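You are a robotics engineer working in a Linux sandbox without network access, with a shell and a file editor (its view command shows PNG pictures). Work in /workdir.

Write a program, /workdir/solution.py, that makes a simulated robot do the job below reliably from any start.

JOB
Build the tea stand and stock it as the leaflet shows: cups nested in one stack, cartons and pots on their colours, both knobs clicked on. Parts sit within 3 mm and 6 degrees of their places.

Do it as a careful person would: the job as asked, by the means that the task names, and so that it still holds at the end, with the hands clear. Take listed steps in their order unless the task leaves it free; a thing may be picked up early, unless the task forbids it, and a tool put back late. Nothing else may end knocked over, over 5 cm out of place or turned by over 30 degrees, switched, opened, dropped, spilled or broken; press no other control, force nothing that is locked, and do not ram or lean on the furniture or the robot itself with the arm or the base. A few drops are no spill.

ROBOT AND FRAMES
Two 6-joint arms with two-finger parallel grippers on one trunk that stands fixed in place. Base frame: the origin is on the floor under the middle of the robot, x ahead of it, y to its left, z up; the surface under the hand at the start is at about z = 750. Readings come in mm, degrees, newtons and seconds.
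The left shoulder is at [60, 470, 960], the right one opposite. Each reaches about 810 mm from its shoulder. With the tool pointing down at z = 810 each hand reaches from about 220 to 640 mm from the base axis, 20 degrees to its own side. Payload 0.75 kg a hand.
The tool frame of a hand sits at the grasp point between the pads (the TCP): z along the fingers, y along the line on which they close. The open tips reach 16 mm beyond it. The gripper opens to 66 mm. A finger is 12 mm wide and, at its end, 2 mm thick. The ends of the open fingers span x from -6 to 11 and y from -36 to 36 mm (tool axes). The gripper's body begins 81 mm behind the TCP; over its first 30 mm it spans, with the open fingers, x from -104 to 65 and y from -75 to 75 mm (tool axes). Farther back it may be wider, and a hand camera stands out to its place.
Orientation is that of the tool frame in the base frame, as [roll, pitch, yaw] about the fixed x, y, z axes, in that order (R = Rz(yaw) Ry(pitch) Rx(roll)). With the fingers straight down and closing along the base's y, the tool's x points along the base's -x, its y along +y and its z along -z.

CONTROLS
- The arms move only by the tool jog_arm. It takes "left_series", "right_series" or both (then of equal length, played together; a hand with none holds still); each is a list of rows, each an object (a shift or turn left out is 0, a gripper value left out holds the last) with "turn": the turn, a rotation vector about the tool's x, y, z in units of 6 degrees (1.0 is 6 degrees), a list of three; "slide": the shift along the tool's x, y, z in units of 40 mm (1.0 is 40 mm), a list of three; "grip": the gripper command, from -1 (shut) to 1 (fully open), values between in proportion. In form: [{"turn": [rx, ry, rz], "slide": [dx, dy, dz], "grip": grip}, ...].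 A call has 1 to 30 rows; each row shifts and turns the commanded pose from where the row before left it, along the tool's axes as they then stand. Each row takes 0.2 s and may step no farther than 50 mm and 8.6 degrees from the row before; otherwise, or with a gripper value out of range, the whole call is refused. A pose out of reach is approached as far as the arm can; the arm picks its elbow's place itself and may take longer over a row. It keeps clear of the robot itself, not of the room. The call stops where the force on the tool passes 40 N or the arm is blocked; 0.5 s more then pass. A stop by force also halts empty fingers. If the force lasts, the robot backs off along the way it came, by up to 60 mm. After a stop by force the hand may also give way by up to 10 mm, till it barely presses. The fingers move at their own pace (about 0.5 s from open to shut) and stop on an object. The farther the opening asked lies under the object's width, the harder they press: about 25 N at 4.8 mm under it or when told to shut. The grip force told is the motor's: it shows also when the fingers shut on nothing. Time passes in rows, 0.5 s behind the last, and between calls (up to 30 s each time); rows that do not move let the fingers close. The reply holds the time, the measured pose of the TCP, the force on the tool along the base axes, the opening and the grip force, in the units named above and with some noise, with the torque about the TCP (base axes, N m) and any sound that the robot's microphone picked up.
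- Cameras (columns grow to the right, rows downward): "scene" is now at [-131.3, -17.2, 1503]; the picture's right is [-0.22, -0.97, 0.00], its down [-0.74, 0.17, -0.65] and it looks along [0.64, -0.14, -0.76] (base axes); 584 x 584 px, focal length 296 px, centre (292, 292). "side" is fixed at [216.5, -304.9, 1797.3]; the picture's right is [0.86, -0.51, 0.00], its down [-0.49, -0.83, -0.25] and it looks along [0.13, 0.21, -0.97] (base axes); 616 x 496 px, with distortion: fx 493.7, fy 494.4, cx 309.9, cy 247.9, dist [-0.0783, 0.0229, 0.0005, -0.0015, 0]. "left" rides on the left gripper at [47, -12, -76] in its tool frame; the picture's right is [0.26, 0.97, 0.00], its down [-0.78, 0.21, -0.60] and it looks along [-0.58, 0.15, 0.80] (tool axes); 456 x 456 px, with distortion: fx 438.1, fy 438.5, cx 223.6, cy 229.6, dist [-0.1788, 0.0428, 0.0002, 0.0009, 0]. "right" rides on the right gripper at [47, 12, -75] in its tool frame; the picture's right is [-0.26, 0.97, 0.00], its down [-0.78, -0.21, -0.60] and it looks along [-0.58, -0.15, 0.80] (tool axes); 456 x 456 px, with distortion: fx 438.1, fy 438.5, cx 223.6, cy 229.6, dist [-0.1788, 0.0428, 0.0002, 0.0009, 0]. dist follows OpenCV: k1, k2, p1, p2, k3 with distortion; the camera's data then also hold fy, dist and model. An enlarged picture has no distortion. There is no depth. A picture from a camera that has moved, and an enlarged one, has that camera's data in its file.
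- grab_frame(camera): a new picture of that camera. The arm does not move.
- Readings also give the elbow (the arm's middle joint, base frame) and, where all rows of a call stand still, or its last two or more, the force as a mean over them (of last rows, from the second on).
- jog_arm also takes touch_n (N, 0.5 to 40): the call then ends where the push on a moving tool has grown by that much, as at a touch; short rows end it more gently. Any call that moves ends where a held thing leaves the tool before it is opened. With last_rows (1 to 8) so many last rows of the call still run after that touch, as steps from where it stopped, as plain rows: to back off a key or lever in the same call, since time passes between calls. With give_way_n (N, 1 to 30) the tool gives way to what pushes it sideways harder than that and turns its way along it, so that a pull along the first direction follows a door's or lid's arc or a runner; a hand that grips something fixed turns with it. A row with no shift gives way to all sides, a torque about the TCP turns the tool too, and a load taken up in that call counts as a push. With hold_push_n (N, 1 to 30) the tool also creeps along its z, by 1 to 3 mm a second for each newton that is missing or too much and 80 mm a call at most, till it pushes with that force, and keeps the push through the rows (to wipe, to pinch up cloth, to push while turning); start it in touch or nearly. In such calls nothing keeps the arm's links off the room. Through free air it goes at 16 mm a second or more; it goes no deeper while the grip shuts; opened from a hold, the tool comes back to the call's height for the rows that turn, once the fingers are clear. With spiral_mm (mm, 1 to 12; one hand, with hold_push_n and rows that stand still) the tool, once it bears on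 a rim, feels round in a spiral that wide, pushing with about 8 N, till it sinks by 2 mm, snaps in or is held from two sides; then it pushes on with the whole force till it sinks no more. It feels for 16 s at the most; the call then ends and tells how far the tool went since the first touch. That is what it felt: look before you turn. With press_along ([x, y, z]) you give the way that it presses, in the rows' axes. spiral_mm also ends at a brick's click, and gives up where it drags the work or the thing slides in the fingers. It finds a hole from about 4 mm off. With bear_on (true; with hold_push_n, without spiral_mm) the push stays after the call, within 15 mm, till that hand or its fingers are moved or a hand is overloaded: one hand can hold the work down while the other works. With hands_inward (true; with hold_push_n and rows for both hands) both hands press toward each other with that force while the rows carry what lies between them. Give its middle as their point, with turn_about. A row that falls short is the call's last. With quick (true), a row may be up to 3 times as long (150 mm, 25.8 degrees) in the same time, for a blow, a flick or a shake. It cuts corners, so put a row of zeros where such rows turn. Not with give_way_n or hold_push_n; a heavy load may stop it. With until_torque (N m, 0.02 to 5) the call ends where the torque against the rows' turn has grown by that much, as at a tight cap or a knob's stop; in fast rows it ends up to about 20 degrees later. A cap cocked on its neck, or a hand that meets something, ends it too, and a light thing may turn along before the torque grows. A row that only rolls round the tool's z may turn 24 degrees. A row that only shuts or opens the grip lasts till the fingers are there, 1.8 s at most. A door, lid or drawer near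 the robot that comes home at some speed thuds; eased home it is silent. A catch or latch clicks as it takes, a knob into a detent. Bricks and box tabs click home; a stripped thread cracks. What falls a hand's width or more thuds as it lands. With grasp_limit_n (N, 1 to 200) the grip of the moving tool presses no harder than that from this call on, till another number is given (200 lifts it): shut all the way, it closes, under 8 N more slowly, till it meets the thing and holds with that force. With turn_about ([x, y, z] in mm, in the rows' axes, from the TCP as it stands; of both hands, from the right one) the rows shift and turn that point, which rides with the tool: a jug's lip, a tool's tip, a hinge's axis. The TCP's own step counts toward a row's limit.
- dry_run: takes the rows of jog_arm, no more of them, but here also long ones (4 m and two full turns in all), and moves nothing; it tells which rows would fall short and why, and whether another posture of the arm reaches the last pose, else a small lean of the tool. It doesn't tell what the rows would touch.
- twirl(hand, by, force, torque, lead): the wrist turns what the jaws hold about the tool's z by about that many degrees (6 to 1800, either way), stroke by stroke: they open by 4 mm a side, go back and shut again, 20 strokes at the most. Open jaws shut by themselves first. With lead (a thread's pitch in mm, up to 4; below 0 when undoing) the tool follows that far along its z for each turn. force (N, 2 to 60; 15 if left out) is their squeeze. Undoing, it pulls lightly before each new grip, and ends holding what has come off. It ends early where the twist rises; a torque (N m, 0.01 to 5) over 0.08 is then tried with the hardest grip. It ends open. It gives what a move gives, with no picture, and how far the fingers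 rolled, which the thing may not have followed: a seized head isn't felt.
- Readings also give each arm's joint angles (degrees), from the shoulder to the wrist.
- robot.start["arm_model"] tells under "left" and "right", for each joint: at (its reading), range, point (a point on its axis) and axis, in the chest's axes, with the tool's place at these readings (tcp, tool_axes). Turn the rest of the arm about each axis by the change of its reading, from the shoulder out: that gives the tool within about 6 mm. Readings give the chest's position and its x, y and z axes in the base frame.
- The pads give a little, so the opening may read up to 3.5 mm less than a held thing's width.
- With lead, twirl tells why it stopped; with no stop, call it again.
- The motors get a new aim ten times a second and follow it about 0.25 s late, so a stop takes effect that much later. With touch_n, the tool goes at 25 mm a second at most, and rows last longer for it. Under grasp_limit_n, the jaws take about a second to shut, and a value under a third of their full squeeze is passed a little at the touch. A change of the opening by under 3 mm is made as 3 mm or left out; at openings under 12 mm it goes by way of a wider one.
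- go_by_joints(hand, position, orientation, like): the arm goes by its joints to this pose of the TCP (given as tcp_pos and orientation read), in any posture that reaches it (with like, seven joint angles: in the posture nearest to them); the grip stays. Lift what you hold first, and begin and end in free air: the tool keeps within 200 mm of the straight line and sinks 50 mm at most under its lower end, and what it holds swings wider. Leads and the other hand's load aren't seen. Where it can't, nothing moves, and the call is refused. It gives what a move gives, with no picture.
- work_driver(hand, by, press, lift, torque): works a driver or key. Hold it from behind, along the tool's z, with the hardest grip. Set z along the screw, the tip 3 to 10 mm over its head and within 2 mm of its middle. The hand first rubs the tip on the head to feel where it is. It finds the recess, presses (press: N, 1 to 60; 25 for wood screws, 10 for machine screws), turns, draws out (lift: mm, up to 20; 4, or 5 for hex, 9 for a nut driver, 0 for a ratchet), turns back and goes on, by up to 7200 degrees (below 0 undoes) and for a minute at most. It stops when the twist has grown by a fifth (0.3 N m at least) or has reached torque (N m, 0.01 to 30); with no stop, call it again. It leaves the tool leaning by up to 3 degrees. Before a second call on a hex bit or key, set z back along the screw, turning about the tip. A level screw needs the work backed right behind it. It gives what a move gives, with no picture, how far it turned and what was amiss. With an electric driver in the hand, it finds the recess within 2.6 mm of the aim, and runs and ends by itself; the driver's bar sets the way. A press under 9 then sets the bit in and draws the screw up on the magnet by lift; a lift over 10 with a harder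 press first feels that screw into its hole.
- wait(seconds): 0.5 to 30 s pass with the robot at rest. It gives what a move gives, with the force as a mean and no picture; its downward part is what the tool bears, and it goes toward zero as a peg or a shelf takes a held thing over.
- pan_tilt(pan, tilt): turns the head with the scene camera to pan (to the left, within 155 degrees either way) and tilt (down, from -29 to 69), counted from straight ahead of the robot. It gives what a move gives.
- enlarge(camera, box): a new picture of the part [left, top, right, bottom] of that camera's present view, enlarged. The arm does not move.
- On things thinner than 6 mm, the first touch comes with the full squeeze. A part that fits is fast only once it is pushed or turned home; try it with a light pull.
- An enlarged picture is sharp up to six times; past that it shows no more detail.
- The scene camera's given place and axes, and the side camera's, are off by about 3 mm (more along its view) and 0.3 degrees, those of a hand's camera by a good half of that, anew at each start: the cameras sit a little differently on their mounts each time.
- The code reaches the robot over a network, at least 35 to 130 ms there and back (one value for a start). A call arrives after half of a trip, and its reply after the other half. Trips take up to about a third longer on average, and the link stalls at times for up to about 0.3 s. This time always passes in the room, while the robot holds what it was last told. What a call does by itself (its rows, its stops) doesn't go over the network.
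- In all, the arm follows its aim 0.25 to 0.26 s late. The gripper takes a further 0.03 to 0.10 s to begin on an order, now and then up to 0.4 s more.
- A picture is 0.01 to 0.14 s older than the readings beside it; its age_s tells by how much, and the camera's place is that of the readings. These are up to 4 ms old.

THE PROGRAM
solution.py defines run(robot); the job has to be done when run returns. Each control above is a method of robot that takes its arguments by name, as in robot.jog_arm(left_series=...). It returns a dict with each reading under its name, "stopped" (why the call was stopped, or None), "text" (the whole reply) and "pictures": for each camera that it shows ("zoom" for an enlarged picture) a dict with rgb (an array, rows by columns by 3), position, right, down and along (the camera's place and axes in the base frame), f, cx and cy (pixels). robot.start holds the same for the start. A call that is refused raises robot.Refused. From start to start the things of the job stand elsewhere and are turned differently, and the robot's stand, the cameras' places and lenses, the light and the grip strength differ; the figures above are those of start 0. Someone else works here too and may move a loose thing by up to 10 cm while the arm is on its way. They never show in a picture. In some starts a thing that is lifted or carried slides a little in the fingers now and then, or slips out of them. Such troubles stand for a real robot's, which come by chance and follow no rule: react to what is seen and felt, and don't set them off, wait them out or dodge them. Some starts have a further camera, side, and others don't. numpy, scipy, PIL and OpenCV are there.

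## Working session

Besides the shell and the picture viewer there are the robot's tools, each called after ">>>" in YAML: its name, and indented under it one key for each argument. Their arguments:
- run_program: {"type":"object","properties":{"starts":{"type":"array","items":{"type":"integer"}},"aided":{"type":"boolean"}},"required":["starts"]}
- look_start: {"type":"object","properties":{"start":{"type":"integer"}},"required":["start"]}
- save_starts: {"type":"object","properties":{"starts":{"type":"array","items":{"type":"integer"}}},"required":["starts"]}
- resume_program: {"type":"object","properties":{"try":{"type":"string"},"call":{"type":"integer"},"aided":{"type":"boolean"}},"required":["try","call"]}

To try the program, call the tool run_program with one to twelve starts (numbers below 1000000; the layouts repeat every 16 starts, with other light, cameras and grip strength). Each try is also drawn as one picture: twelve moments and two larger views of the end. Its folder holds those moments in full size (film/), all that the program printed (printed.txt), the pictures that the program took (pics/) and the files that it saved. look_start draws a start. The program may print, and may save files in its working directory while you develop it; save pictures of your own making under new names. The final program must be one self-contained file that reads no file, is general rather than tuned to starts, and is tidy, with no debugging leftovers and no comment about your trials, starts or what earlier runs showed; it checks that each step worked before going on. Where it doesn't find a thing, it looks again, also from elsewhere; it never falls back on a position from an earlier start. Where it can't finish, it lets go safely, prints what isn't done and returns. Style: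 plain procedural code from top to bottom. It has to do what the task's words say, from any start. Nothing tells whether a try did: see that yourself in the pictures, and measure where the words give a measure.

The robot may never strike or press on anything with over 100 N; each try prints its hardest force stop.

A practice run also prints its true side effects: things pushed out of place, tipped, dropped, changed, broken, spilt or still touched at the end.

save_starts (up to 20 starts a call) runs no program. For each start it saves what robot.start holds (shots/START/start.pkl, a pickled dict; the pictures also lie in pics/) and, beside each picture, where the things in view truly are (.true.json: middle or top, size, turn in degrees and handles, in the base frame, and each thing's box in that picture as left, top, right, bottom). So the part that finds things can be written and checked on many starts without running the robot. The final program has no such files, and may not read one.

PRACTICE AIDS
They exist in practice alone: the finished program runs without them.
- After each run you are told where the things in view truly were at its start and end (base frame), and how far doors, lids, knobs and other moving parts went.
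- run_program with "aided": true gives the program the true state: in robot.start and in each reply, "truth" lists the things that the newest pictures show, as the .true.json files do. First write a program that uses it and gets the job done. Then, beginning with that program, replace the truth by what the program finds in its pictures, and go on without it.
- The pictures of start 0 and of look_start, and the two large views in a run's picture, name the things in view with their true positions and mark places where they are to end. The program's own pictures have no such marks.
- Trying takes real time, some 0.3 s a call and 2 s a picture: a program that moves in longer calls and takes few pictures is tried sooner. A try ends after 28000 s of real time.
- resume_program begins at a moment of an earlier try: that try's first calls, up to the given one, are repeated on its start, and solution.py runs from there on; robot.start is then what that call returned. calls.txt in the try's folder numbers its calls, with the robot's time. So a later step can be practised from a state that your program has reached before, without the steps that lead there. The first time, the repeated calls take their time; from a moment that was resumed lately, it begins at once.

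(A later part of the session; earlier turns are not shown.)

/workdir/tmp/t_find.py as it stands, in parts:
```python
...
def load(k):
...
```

```bash
cd /workdir; cat src/80_job.py src/wrap.py src/e8.py; cat tmp/t_plan.py; cat tmp/t_rail.py; cat dev.py
```

```text
# ---------------------------------------------------------------- the job

def tray_point(arm, point):
    """A point in the tray's axes, with x counted toward this arm's side."""
    return apply(where(THINGS["tray"]), np.multiply(point, (-arm["side"], 1, 1)))


def go_and_see(arm, eye, target):
    T = viewpoint(arm, eye, target)
    arm["resting"] = False
    if T is None or not travel(arm, T):
        return []
    view = take(arm["name"])
    return [frozen(view)] if observe([view]) else []


def rest(arm):
    """Takes a hand aside, to where its camera sees the stand."""
    if not arm["resting"]:
        set_opening(arm, 66)
        go_and_see(arm, tray_point(arm, (470, -150, 330)), apply(where(THINGS["base"]), (0, 0, 50)))
        arm["resting"] = True


def search_table():
    """Looks from all sides for the loose things that are not known."""
    STATE["floor"] = TRAY_Z + 160
    views = []
    for arm in ARMS.values():
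        rest(other(arm))
        for eye, target in SURVEY_LOOKS:
            views += go_and_see(arm, tray_point(arm, eye), tray_point(arm, target))
        rest(arm)
    scene = table_views()
    observe(scene)
    views += [frozen(view) for view in scene]
    for view in views:
        explain(view)
    for kinds in 2 * (("cup",), CARTONS, POTS, ("knob",)):
        for thing in THINGS.values():
            if thing["kind"] in kinds and not thing["known"]:
                find(thing, views)
    STATE["floor"] = TABLE_Z


def survey():
    """Finds all parts, and the errors of both arms. Returns whether the kit was found."""
    STATE["floor"] = TRAY_Z + 160
    for arm in ARMS.values():
        travel(arm, tool_pose((300, arm["side"] * 520, 1080), -UP, (-1, 0, 0)))
    if not find_kit():
        return False
    search_table()
    return True


def set_up(robot):
    start = robot.start
    STATE.update(robot=robot, wide=start["pictures"])
    STATE["scene"] = frame(np.eye(4), frame(stated_pose(start["pictures"]["scene"])), (3, 3, 5, 0.3, 0.3, 0.3))
    for hand in ("left", "right"):
        set_up_arm(start, hand)
    note_reply(start)
    set_up_things()


def leaflet():
    """The places on the stand, in the order in which they are filled."""
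    base, places = THINGS["base"], []
    way, floor = np.sign(base["T"][0, 0]), DECK - RECESS_DEPTH

    def add(kind, T, gates, drop=0.0):
        places.append(frame(T, base, kind=kind, gates=gates, drop=drop, thing=None))

    for side in (way, -way):
        add("wall", flat(0, side * WALL_Y, DECK - GROOVE_DEPTH), (GROOVE_DEPTH,))
    for side in (-way, way):
        add("divider", flat(side * DIVIDER_X, 0, DECK, 90), (48, 23.5))
    for colour in CARTONS[::int(way)] + POTS[::int(way)]:
        add(colour, flat(POCKET_X[colour], 0, floor, 90), (RECESS_DEPTH,))
    add("cup", flat(CUP_X, 0, floor), (RECESS_DEPTH,))
    for number in range(1, 5):
        add("cup", flat(CUP_X, 0, floor + number * CUP_PITCH), (62 - CUP_PITCH,), 19 - CUP_PITCH)
    for side in (-way, way):
        add("panel", flat(side * PANEL_X, 0, DECK, 90), (48, 23.5))
    add("rail", flat(0, 0, DECK + 135), (22,))
    for side in (way, -way):
        add("knob", flat(side * PANEL_X, 0, DECK + 145), (12,), -2)
    return places


def sits(thing, place):
    """Whether a thing is where its place is, well within what the job allows."""
    misses = np.array([difference(T, where(thing)) for T in twins(thing, where(place))])
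    return bool((norm(misses[:, :3], axis=1) < 2.7).any() and norm(misses[:, 3:5], axis=1).min() < 4.5
                and (thing["shape"]["round"] or abs(misses[:, 5]).min() < 4.5))


def choose(place):
    """The thing and the plan by which a place is best filled, or a thing is brought nearer to it."""
    plans, goal = [], where(place)
    things = [t for t in known_things() if t["kind"] == place["kind"] and not t["done"]]
    ends = [sites_for(thing, goal) for thing in things]
    plans = [dict(plan, thing=thing, place=place) for thing, (_, *sites) in zip(things, ends) if (plan := plan_direct(*sites))]
    for thing, (land, *sites) in zip(things, ends):
        if min((plan["cost"] for plan in plans), default=np.inf) > 6 and (plan := plan_relay(thing, *sites, land)):
            gate = 10 if thing["kind"] in PLATES else 0
            stop = frame(inverse(where(THINGS["tray"])) @ plan["end"], THINGS["tray"], gates=(gate,), drop=0.0)
            plans.append(dict(plan, cost=plan["cost"] + 2, thing=thing, place=stop))
    return min(plans, key=lambda plan: plan["cost"], default=None)


def fill(place):
    """Brings a part to its place. Returns whether it sits there."""
    for _ in range(6):
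        plan = choose(place)
        if plan is None:
            search_table()
            continue
        arm, thing, stop = plan["arm"], plan["thing"], plan["place"]
        stop["T"] = inverse(where(stop["on"])) @ plan["end"]
        rest(other(arm))
        if not pick(arm, thing, plan):
            return False
        if not seat(arm, stop):
            return False
        let_go(arm, THINGS["base"] if stop is place else THINGS["tray"])
        put(thing, where(stop), thing["on"], (1.5, 1.5, 2, 1.5, 1.5, 1))
        loosen(THINGS["base"], (1, 1, 0, 0, 0, 0.3))
        seen = agreement(look(arm, surroundings(thing, where(stop))), thing)[0] > 0.4
        if stop is place:
            thing["done"], place["thing"] = True, thing
            return seen and sits(thing, place)
    return False


# ======================================== development only
import pickle,time,os,glob,functools
np.set_printoptions(precision=2,suppress=True,linewidth=200)
DEV=dict(n=0,calls=0,log=None,pics=True,truth={},moves=[])
def L(*a):
    if DEV['log'] is None: DEV['log']=open('log.txt','w')
    print('[%d t%.0f c%.0f]'%(DEV['calls'],STATE.get('reply',{}).get('time_s',0),time.process_time()),*a,file=DEV['log'],flush=True)
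class Counting:
    def __init__(s,r): s.r=r; s.start=r.start; s.Refused=r.Refused
    def __getattr__(s,k):
        f=getattr(s.r,k)
        def g(**kw):
            DEV['calls']+=1
            r=f(**kw)
            snd=[l for l in r.get('text','').split('\n') if 'sound' in l.lower() or 'heard' in l.lower()]
            if snd: L('SOUND',snd,[(a,b) for a,b in r.items() if 'sound' in a])
            if r.get('truth'): DEV['truth']=r['truth']
            return r
        return g
def draw(view,groups):
    im=view['rgb'].astype(np.float32); gain=230/np.percentile(im[::4,::4],98)
    im=(255*np.clip(im*gain/255,0,1)**.85).astype(np.uint8)
    for g in groups:
        if g['view'] is view:
            for p,ok in zip(g['pixels'],g['good']):
                cv2.circle(im,tuple(np.round((p-.5)*16).astype(int).tolist()),14,(0,255,0) if ok else (255,0,255),-1,cv2.LINE_AA,4)
    return cv2.resize(im,(520,520),interpolation=cv2.INTER_AREA) if im.shape[0]>520 else cv2.copyMakeBorder(im,0,520-im.shape[0],0,520-im.shape[1],0)
def rel(t,to=None):
    D=inverse(where(THINGS['base']) if to is None else to)@where(t); return np.r_[D[:3,3],turn_vector(D[:3,:3])]
def at():
    a=DEV.get('arm'); p=DEV.get('place')
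    return rel(a['held'],where(p)) if a and p and a['held'] else ''
_observe=observe
def observe(views,things=None):
    if DEV.get('in'): return _observe(views,things)
    DEV['in']=True
    before={h:where(a['tool']) for h,a in ARMS.items()}; held={h:inverse(before[h])@where(a['held']) for h,a in ARMS.items() if a['held']}
    B=where(THINGS['base']); a0=at()
    try: G=_observe(views,things)
    finally: DEV['in']=False
    DEV['n']+=1
    if DEV['pics']: cv2.imwrite('v%03d.jpg'%DEV['n'],np.hstack([draw(v,G) for v in views])[...,::-1])
    h=views[-1]['camera']; txt=''
    if h in ARMS:
        txt='corr %.1f'%norm(difference(before[h],where(ARMS[h]['tool']))[:3])
        if h in held:
            sl=difference(held[h],inverse(where(ARMS[h]['tool']))@where(ARMS[h]['held']))
            txt+=' %s %s %.2f%s at %s'%('slip' if norm(sl[:3])<2.5 and norm(sl[3:])<3 else 'SLIDE',sl.round(1),agreement(G,ARMS[h]['held'])[0],[agreement(G,ARMS[h]['held'],v)[1] for v in views],at())
    db=difference(B,where(THINGS['base']))
    if norm(db)>1: txt+=' base %s'%db.round(1)
    poor=[(t['name'],round(s,2),round(n/max(s,.01))) for t in known_things() for s,n in [agreement(G,t)] if s<.5 and sum(len(g['good']) for g in G if g['thing'] is t)>15]
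    L('look',DEV['n'],' '.join('%s%.2f'%(v['camera'][0],agreement(G,view=v)[0]) for v in views),txt,'POOR %s'%str(poor).replace('np.float64','') if poor else '')
    return G
_jog=jog
def jog(arm,aims,stride=30.0,**o):
    a=arm['aim']; b=where(arm['tool']); q0=arm['q']; r=_jog(arm,aims,stride,**o); T=where(arm['tool'])
    DEV['moves'].append((arm['name'],a,aims[-1],arm['reading'],arm['q']-arm['flange']['total'],arm['held'] and arm['held']['kind'],r,arm['shoulder'],arm['lengths']))
    L('    jog',arm['name'][0],len(aims),'d',(aims[-1][:3,3]-a[:3,3]).round(1),'mv',(T[:3,3]-b[:3,3]).round(1),'off',(arm['reading'][:3,3]-arm['aim'][:3,3]).round(1),'w',arm['opening'],'STOP '+r if r else '',at())
    return r
def logged(name,before=None,after=None):
    f=globals()[name]
    def g(*a,**k):
        if before: before(*a,**k)
        r=f(*a,**k)
        if after: after(r,*a,**k)
        return r
    globals()[name]=g
def describe(p):
    if p is None: return None
    G=p['grasp']['T']
    return '%s %s cost %.1f at %s w%d along %s%s'%(p['thing']['name'],p['arm']['name'],p['cost'],apply(G,PAD).round(),p['grasp']['width'],(p['start']@G)[:3,2],' RELAY %s'%p['place']['T'][:3,3] if p['place']['on'] is THINGS['tray'] else '')
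logged('choose',None,lambda r,p,*a:L('PLAN',p['kind'],describe(r)))
logged('pick',lambda *a:DEV.update(place=None),lambda r,arm,t,p:L('PICK',t['name'],r,arm['opening']))
logged('seat',lambda arm,p:DEV.update(arm=arm,place=p),lambda r,arm,p:L('SEAT',r))
logged('enter',None,lambda r,*a:L(' ENTER',a[-1],at()))
logged('lower_held',None,lambda r,arm,p,h,**k:L('  lower',round(float(h[2]),1),r,at()))
logged('let_go',lambda *a:L('  release',at()))
logged('travel',None,lambda r,arm,g:r or L('TRAVEL FAILED',difference(where(arm['tool']),g)))
logged('sits',None,lambda r,t,p:L('SITS',t['name'],r,rel(t,where(p))))
logged('search_table',None,lambda r,*a:L('SEARCH missing',[n for n,t in THINGS.items() if not t['known']]))
def checkpoint(tag):
    note_reply(STATE['robot'].wait(seconds=.5))
    r=STATE.pop('robot'); sh={k:(b.pop('skin',None),b.pop('grasps',None)) for k,b in SHAPES.items()}
    pickle.dump((STATE,FRAMES,ARMS,THINGS,DEV['calls']),open('cp_%s.pkl'%tag,'wb')); STATE['robot']=r
    for k,b in SHAPES.items():
        for key,v in zip(('skin','grasps'),sh[k]):
            if v is not None: b[key]=v
    pickle.dump(DEV['moves'],open('moves.pkl','wb'))
    L('CHECKPOINT',tag)
def resume(robot):
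    "state saved at the moment that robot.start shows, or False"
    if robot.start['time_s']<1: return False
    S,F,A,T,calls=pickle.load(open('/workdir/runs/%s/cp_%s.pkl'%RESUME,'rb'))
    STATE.update(S); FRAMES[:]=F; ARMS.update(A); THINGS.update(T); DEV['calls']=calls
    for th in THINGS.values(): th['shape']=SHAPES[th['kind']]
    STATE['robot']=robot
    return True
RESUME=None
def run(robot):
    robot=Counting(robot)
    if not resume(robot):
        set_up(robot); survey(); STATE['surveyed']=True; STATE['places']=leaflet(); checkpoint('00')
    for k,place in enumerate(STATE['places']):
        if place['thing']: continue
        r=fill(place); L('FILL',k,place['kind'],r); print(k,place['kind'],r)
        checkpoint('%02d'%(k+1))
        if place['thing'] is None: break
    for arm in ARMS.values():
        if not arm['held']: rest(arm)
exec(open('/workdir/dev.py').read())
import json
def world(k):
    start=pickle.load(open('shots/%d/start.pkl'%k,'rb'))
    STATE.clear(); STATE['covariance']=np.zeros((0,0)); FRAMES.clear(); ARMS.clear(); THINGS.clear()
    for h in ('left','right'): set_up_arm(start,h)
    note_reply(start); set_up_things(); STATE['floor']=TABLE_Z
    d=json.load(open(glob.glob('shots/%d/pics/*scene.true.json'%k)[0]))['things']
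    rail=[x for x in d if 'rail' in x['name']][0]
    tray=flat(*rail['centre'][:2],755,rail['yaw'])@pose((0,-103,0)); THINGS['tray'].update(T=tray,known=True)
    def st(n,T): THINGS[n].update(T=inverse(tray)@T,known=True)
    for n,_,h in PARTS:
        if h is not None: st(n,tray@h)
    b=[x for x in d if 'base' in x['name']][0]; st('base',flat(*b['centre'][:2],755,b['yaw']))
    for i,x in enumerate([x for x in d if 'cup' in x['name']]): st('cup %d'%(i+1),flat(*(np.array(x['centre'])-[0,0,31])))
    for n,x in zip(CARTONS,[x for x in d if 'carton' in x['name']]): st(n+' carton',flat(*(np.array(x['centre'])-[0,0,39]),x['yaw']+90))
    for n,p in (('white pot',(277,-138.5)),('black pot',(215.8,-148.8)),('knob 1',(-195.8,71)),('knob 2',(-236,110))):
        T=tray@flat(*p,0)
        if height_over(relief(),apply(T,skin(THINGS[n]['shape'])))[0]>-1: st(n,T)
def goals():
    B=where(THINGS['base']); s=1 if B[0,1]>0 else -1
    L=[('rail',None),('far wall',flat(0,42*s,18)),('near wall',flat(0,-42*s,18)),('first divider',flat(-45*s,0,26,90)),('second divider',flat(45*s,0,26,90))]
    L+=[(c+' carton',flat(POCKET_X[c],0,18,90)) for c in CARTONS[::s]]+[(c+' pot',flat(POCKET_X[c],0,18)) for c in POTS[::s]]
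    L+=[('cup %d'%(i+1),flat(-90,0,18+8*i)) for i in range(5)]
    L+=[('first panel',flat(-135*s,0,26,90)),('second panel',flat(135*s,0,26,90)),('rail',flat(0,0,161)),('knob 1',flat(135*s,0,171)),('knob 2',flat(-135*s,0,171))]
    return [(n,None if T is None else B@T) for n,T in L]
def desc(p):
    G=p['grasp']['T']; z=G[:3,2]
    return '%s%.1f@%s/%d'%(p['arm']['name'][0],p['cost'],','.join('%d'%round(v) for v in apply(G,PAD)[[0,2]]),np.degrees(np.arccos(-z[2])).round())
if __name__=='__main__':
  for k in map(int,sys.argv[1:]):
    world(k); t0=time.process_time(); out=[]
    for n,goal in goals():
        th=THINGS[n]
        if not th['known']: continue
        park=goal is None
        if park: goal=where(THINGS['base'])@flat(0,0,161)
        land,S,T=sites_for(th,goal)
        p=None if park else plan_direct(S,T); txt=n.replace(' ','')[:7]+':'
        if p is None or p['cost']>6:
            if p: txt+='(%.0f)'%p['cost']
            r=plan_relay(th,S,T,land) if th['kind'] not in('wall','divider','panel') else None
            if r and (p is None or r['cost']+2<p['cost']):
                th['T']=inverse(where(th['on']))@r['end']; txt+='R'+desc(r)+str(th['T'][:2,3].round().astype(int))
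                if park: out.append(txt); continue
                land,S,T=sites_for(th,goal); p=plan_direct(S,T)
            elif p is None: txt+='NONE'+str([[round(c,1) for c,_ in best_grasps([e])] for e in S+T]).replace('np.float64','')
        if p: txt+=desc(p)
        out.append(txt)
        if not park: th['T']=inverse(where(th['on']))@goal
    print(k,round(time.process_time()-t0),' '.join(out),flush=True)
exec(open('tmp/t_plan.py').read().split("if __name__")[0])
_s=spots_of
def spots_of(kind):
    if kind!='rail': return _s(kind)
    return [(x,0,z,0,roll,24*np.cos(np.radians(roll))+10*abs(np.sin(np.radians(roll))),(x/100)**2+(roll/25)**2) for a in (0,20,40,60,72,110,125,140,148) for x in {a,-a} for roll,z in ((0,9),(-11,8),(11,8),(-22,7),(22,7),(-30,7),(30,7),(-38,7),(38,7),(-46,7),(46,7))]
for k in map(int,sys.argv[1:]):
    world(k); B=where(THINGS['base']); s=np.sign(THINGS['base']['T'][0,0]); out=[]
    rail=THINGS['rail']; tray=where(THINGS['tray'])
    land,S,T=sites_for(rail,tray@flat(0,-145.7,10))
    for e in S:
        for c,i in best_grasps([e],3):
            G=e['grasps'][i]['T']; tool=rate(e,i)[1]@G; q=joints_for(e['arm'],tool)
            out.append('%s%.1f x%d l%d r%d e%d room %.0f;'%(e['arm']['name'][0],c,apply(G,PAD)[0],np.degrees(np.arcsin(G[0,2])),np.degrees(np.arcsin(G[2,1])),q[2],room(land,arm_points(e['arm'],q))))
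    print(k,' '.join(out),flush=True)
import glob,pickle,time,sys,os
for _f in sorted(glob.glob('/workdir/src/[0-9]*.py')):
    exec(compile(open(_f).read(),_f,'exec'))
from PIL import Image
np.set_printoptions(precision=2,suppress=True,linewidth=170)
def draw(view,groups,s=1.5,gain=None):
    im=view['rgb'].astype(float); gain=gain or 230/np.percentile(im,98)
    im=cv2.resize((255*np.clip(im*gain/255,0,1)**.85).astype(np.uint8),None,fx=s,fy=s,interpolation=cv2.INTER_CUBIC)
    for g in groups:
        if g['view'] is view:
            for p,ok in zip(g['pixels'],g.get('good',np.ones(len(g['pixels']),bool))):
                cv2.circle(im,tuple(np.round((p*s-.5)*16).astype(int).tolist()),18,(0,255,0) if ok else (255,0,255),-1,cv2.LINE_AA,4)
    return im
def sheet(ims,f,cols=3):
    h=max(i.shape[0] for i in ims);w=max(i.shape[1] for i in ims)
    W=np.zeros((h*((len(ims)+cols-1)//cols),w*cols,3),np.uint8)
    for k,i in enumerate(ims): W[k//cols*h:k//cols*h+i.shape[0],k%cols*w:k%cols*w+i.shape[1]]=i
    Image.fromarray(W).save(f)
def edge_report(G,shp,minn=6,thr=0.12):
    "per-edge triangulated offsets in the shape's frame"
    acc={}
    for g in G:
        if g['thing']['shape'] is not shp: continue
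        _,J=locate(g,[g['thing']]); Jn=np.einsum('ni,nij->nj',g['across'],J)[:,:3]
        for j,p,e,m,ok in zip(Jn,g['points'],g['edges'],g['miss'],g['good']):
            acc.setdefault(e if e<500 else (500,int(p[2]//12)),[]).append((j,p,m,ok))
    for e,l in sorted(acc.items(),key=lambda a:str(a[0])):
        if len(l)<minn: continue
        J=np.array([a[0] for a in l]);p=np.array([a[1] for a in l]);m=np.array([a[2] for a in l]);ok=np.mean([a[3] for a in l])
        if isinstance(e,tuple):
            r=unit(p*[1,1,0]); print('  sil z',e[1]*12+6,len(l),'dr',np.median(m/(J*r).sum(1)).round(2)); continue
        allp=shp['points'][shp['edges']==e]; t=shp['tangents'][shp['edges']==e]; c=allp.mean(0)
        ring=abs(t.mean(0)).max()<.5
        A=np.c_[(J*unit((p-c)*[1,1,0])).sum(1),J[:,2],J[:,0],J[:,1]] if ring else J
        x=np.zeros(A.shape[1])
        for _ in range(8):
            w=1/(1+((m-A@x)/.6)**2)**2; H=(A.T*w)@A+np.eye(len(x))*(np.array([1,1,8,8]) if ring else 1.5); x=np.linalg.solve(H,A.T@(w*m))
        if abs(x).max()>thr: print('  ring' if ring else '  line',c.round(1),norm(allp[0]-c).round(1) if ring else t[0].round(1),len(l),round(ok,2),x)
def plot(series,f,w=1300,h=150):
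    "series: list of (title, x, [y...])"
    ims=[]
    for title,x,ys in series:
        im=np.full((h,w,3),255,np.uint8); x=np.array(x,float); lo=min(np.min(y) for y in ys); hi=max(np.max(y) for y in ys)+1e-9
        for y,c in zip(ys,[(0,0,0),(220,0,0),(0,140,0),(0,0,220),(200,120,0),(160,0,160)]):
            p=np.c_[10+(x-x.min())/(np.ptp(x)+1e-9)*(w-20),h-6-(np.array(y)-lo)/(hi-lo)*(h-24)]
            cv2.polylines(im,[np.round(p*16).astype(np.int32)],False,c,1,cv2.LINE_AA,4)
        cv2.putText(im,'%s  y %.2f..%.2f  x %.0f..%.0f'%(title,lo,hi,x.min(),x.max()),(4,13),0,.45,(0,0,0),1,cv2.LINE_AA); im[-1]=128; ims.append(im)
    Image.fromarray(np.vstack(ims)).save(f)
def load_state(f):
    S,F,A,T,*rest=pickle.load(open(f,'rb'))
    STATE.clear(); STATE.update(S); FRAMES[:]=F; ARMS.clear(); ARMS.update(A); THINGS.clear(); THINGS.update(T)
    for t in THINGS.values(): t['shape']=SHAPES[t['kind']]
    return rest
```

View /workdir/start0/pics/000_scene.png

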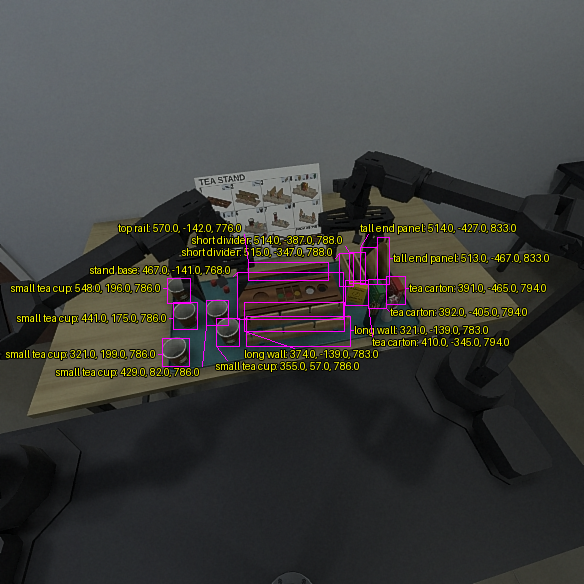

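```bash
cd /workdir; ls runs | tail -20; ls tmp | head -100; cat start0/pics/000_scene.true.json 2>/dev/null | head -c 300; cat shots/0/pics/*scene.true.json | python -c "
import json,sys
d=json.load(sys.stdin)
for t in d['things']: print({k:v for k,v in t.items() if k!='box'})
print([k for k in d])"
```

```text
018_start0
019_start0
020_start0
021_start0
021_start3
021_start7
022_start0
023_start0
024_start1
024_start2
024_start4
024_start5
025_start2
025_start4
026_start2
027_start2
027_start4
028_start2
029_start2
030_start2
C.pkl
R.pkl
a.png
a3.py
a4.py
a5.py
all.png
b.png
dev_old.py
e2.pkl
j1.py
p1.txt
p2.txt
rect.py
sc0.pkl
sim.py
sim2.py
t1.py
t10.py
t11.py
t12.py
t2.py
t3.py
t4.py
t4b.py
t5.py
t6.py
t7.py
t8.py
t9.py
t_col.py
t_col2.py
t_ev.py
t_find.py
t_find2.py
t_find3.py
t_plan.py
t_rail.py
{'name': 'stand base', 'centre': [467.0, -141.0, 768.0], 'size': [320.0, 120.0, 26.0], 'yaw': -91.0, 'tilt': 0, 'foot_top_z': [755.0, 781.0]}
{'name': 'long wall', 'centre': [374.0, -139.0, 783.0], 'size': [300.0, 6.0, 56.0], 'yaw': -91.0, 'tilt': 0, 'foot_top_z': [755.0, 811.0]}
{'name': 'long wall', 'centre': [321.0, -139.0, 783.0], 'size': [300.0, 6.0, 56.0], 'yaw': -91.0, 'tilt': 0, 'foot_top_z': [755.0, 811.0]}
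{'name': 'short divider', 'centre': [515.0, -347.0, 788.0], 'size': [6.0, 116.0, 66.0], 'yaw': -91.0, 'tilt': 0, 'foot_top_z': [755.0, 821.0]}
{'name': 'short divider', 'centre': [514.0, -387.0, 788.0], 'size': [6.0, 116.0, 66.0], 'yaw': -91.0, 'tilt': 0, 'foot_top_z': [755.0, 821.0]}
{'name': 'tall end panel', 'centre': [514.0, -427.0, 833.0], 'size': [6.0, 116.0, 157.0], 'yaw': -91.0, 'tilt': 0, 'foot_top_z': [755.0, 912.0]}
{'name': 'tall end panel', 'centre': [513.0, -467.0, 833.0], 'size': [6.0, 116.0, 157.0], 'yaw': -91.0, 'tilt': 0, 'foot_top_z': [755.0, 912.0]}
{'name': 'top rail', 'centre': [570.0, -142.0, 776.0], 'size': [310.0, 24.0, 10.0], 'yaw': -91.0, 'tilt': 0, 'foot_top_z': [771.0, 781.0]}
{'name': 'small tea cup', 'centre': [321.0, 199.0, 786.0], 'size': [61.0, 61.0, 62.0], 'yaw': -145.0, 'tilt': 0, 'foot_top_z': [755.0, 817.0]}
{'name': 'small tea cup', 'centre': [441.0, 175.0, 786.0], 'size': [61.0, 61.0, 62.0], 'yaw': -91.0, 'tilt': 0, 'foot_top_z': [755.0, 817.0]}
{'name': 'small tea cup', 'centre': [548.0, 196.0, 786.0], 'size': [61.0, 61.0, 62.0], 'yaw': 22.0, 'tilt': 0, 'foot_top_z': [755.0, 817.0]}
{'name': 'small tea cup', 'centre': [355.0, 57.0, 786.0], 'size': [61.0, 61.0, 62.0], 'yaw': 1.0, 'tilt': 0, 'foot_top_z': [755.0, 817.0]}
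{'name': 'small tea cup', 'centre': [429.0, 82.0, 786.0], 'size': [61.0, 61.0, 62.0], 'yaw': -91.0, 'tilt': 0, 'foot_top_z': [755.0, 817.0]}
{'name': 'tea carton', 'centre': [392.0, -405.0, 794.0], 'size': [22.0, 56.0, 78.0], 'yaw': -91.0, 'tilt': 0, 'foot_top_z': [755.0, 833.0]}
{'name': 'tea carton', 'centre': [391.0, -465.0, 794.0], 'size': [22.0, 56.0, 78.0], 'yaw': -91.0, 'tilt': 0, 'foot_top_z': [755.0, 833.0]}
{'name': 'tea carton', 'centre': [410.0, -345.0, 794.0], 'size': [22.0, 56.0, 78.0], 'yaw': 149.0, 'tilt': 0, 'foot_top_z': [755.0, 833.0]}
['time_s', 'things']
```

```bash
cd /workdir; grep -E "CHECKPOINT|PLAN" runs/021_start0/log.txt | cut -c1-170; ls -la --time-style=full-iso runs/021_start0/cp_*.pkl | awk '{print $7,$9}'; python - <<'E'
import pickle
s=pickle.load(open('shots/0/start.pkl','rb'))
import numpy as np
np.set_printoptions(precision=2,suppress=True,linewidth=200)
for k,v in s['arm_model']['left'].items(): print(k,np.array(v))
E
```

```text
[32 t79 c31] CHECKPOINT 00
[32 t79 c31] PLAN wall near wall right cost 0.0 at [ 0.  0. 42.] w6 along [ 0.01 -0.   -1.  ]
[122 t168 c53] CHECKPOINT 01
[122 t168 c53] PLAN wall far wall right cost 0.2 at [ 0.  0. 42.] w6 along [ 0.01 -0.   -1.  ]
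[175 t226 c65] CHECKPOINT 02
[175 t226 c66] PLAN divider first divider right cost 1.7 at [-45.   0.  57.] w6 along [ 0.26 -0.01 -0.97]
[241 t286 c80] CHECKPOINT 03
[241 t286 c80] PLAN divider second divider right cost 2.8 at [-45.   0.  57.] w6 along [ 0.38 -0.01 -0.92]
[306 t345 c94] CHECKPOINT 04
[306 t345 c94] PLAN green green carton right cost 1.6 at [ 0.  0. 69.] w56 along [-0.01 -0.5  -0.86]
[373 t409 c103] CHECKPOINT 05
[373 t409 c103] PLAN red red carton right cost 0.9 at [ 0.  0. 69.] w56 along [ 0.    0.13 -0.99]
[496 t512 c124] CHECKPOINT 06
[496 t512 c124] PLAN yellow yellow carton right cost 1.0 at [ 0.  0. 69.] w56 along [ 0.01 -0.01 -1.  ]
[583 t585 c137] CHECKPOINT 07
[583 t585 c137] PLAN white white pot right cost 0.6 at [ 0.  0. 56.] w34 along [ 0. -0. -1.]
[658 t654 c149] CHECKPOINT 08
[658 t654 c150] PLAN black black pot right cost 0.3 at [ 0.  0. 56.] w34 along [-0.23 -0.13 -0.97]
[719 t706 c156] CHECKPOINT 09
[719 t706 c157] PLAN cup cup 1 right cost 1.9 at [ 0.  0. 53.] w59 along [ 0.13  0.22 -0.97]
[745 t737 c160] CHECKPOINT 10
12:52:37.425178207 runs/021_start0/cp_00.pkl
12:54:28.401178207 runs/021_start0/cp_01.pkl
12:55:33.421178207 runs/021_start0/cp_02.pkl
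12:56:50.917178207 runs/021_start0/cp_03.pkl
12:58:11.093178207 runs/021_start0/cp_04.pkl
12:59:31.585178207 runs/021_start0/cp_05.pkl
13:01:55.917178207 runs/021_start0/cp_06.pkl
13:03:30.373178207 runs/021_start0/cp_07.pkl
13:04:57.433178207 runs/021_start0/cp_08.pkl
13:06:01.073178207 runs/021_start0/cp_09.pkl
13:06:38.757178207 runs/021_start0/cp_10.pkl
at [ 62.28  28.16   0.    53.19   0.08 100.02  61.92]
range [[-175.  175.]
 [-104.   70.]
 [   0.    0.]
 [   2.  178.]
 [-175.  175.]
 [-105.  126.]
 [-175.  175.]]
point [[ 60.  470.  -48.1]
 [ 60.  470.    0. ]
 [ 60.  470.    0. ]
 [150.3 298.2 236.4]
 [242.3 123.2 266.5]
 [288.3  35.7 281.5]
 [287.   37.8 176.8]]
axis [[ 0.    0.   -1.  ]
 [ 0.89  0.47  0.  ]
 [ 0.    0.    0.  ]
 [ 0.89  0.47  0.  ]
 [-0.46  0.88 -0.15]
 [ 0.89  0.47 -0.  ]
 [ 0.01 -0.02  1.  ]]
slides [False False False False False False False]
tcp [285.9  39.8  81.8]
tool_axes [[-1.    0.01  0.01]
 [ 0.01  1.    0.02]
 [-0.01  0.02 -1.  ]]
```

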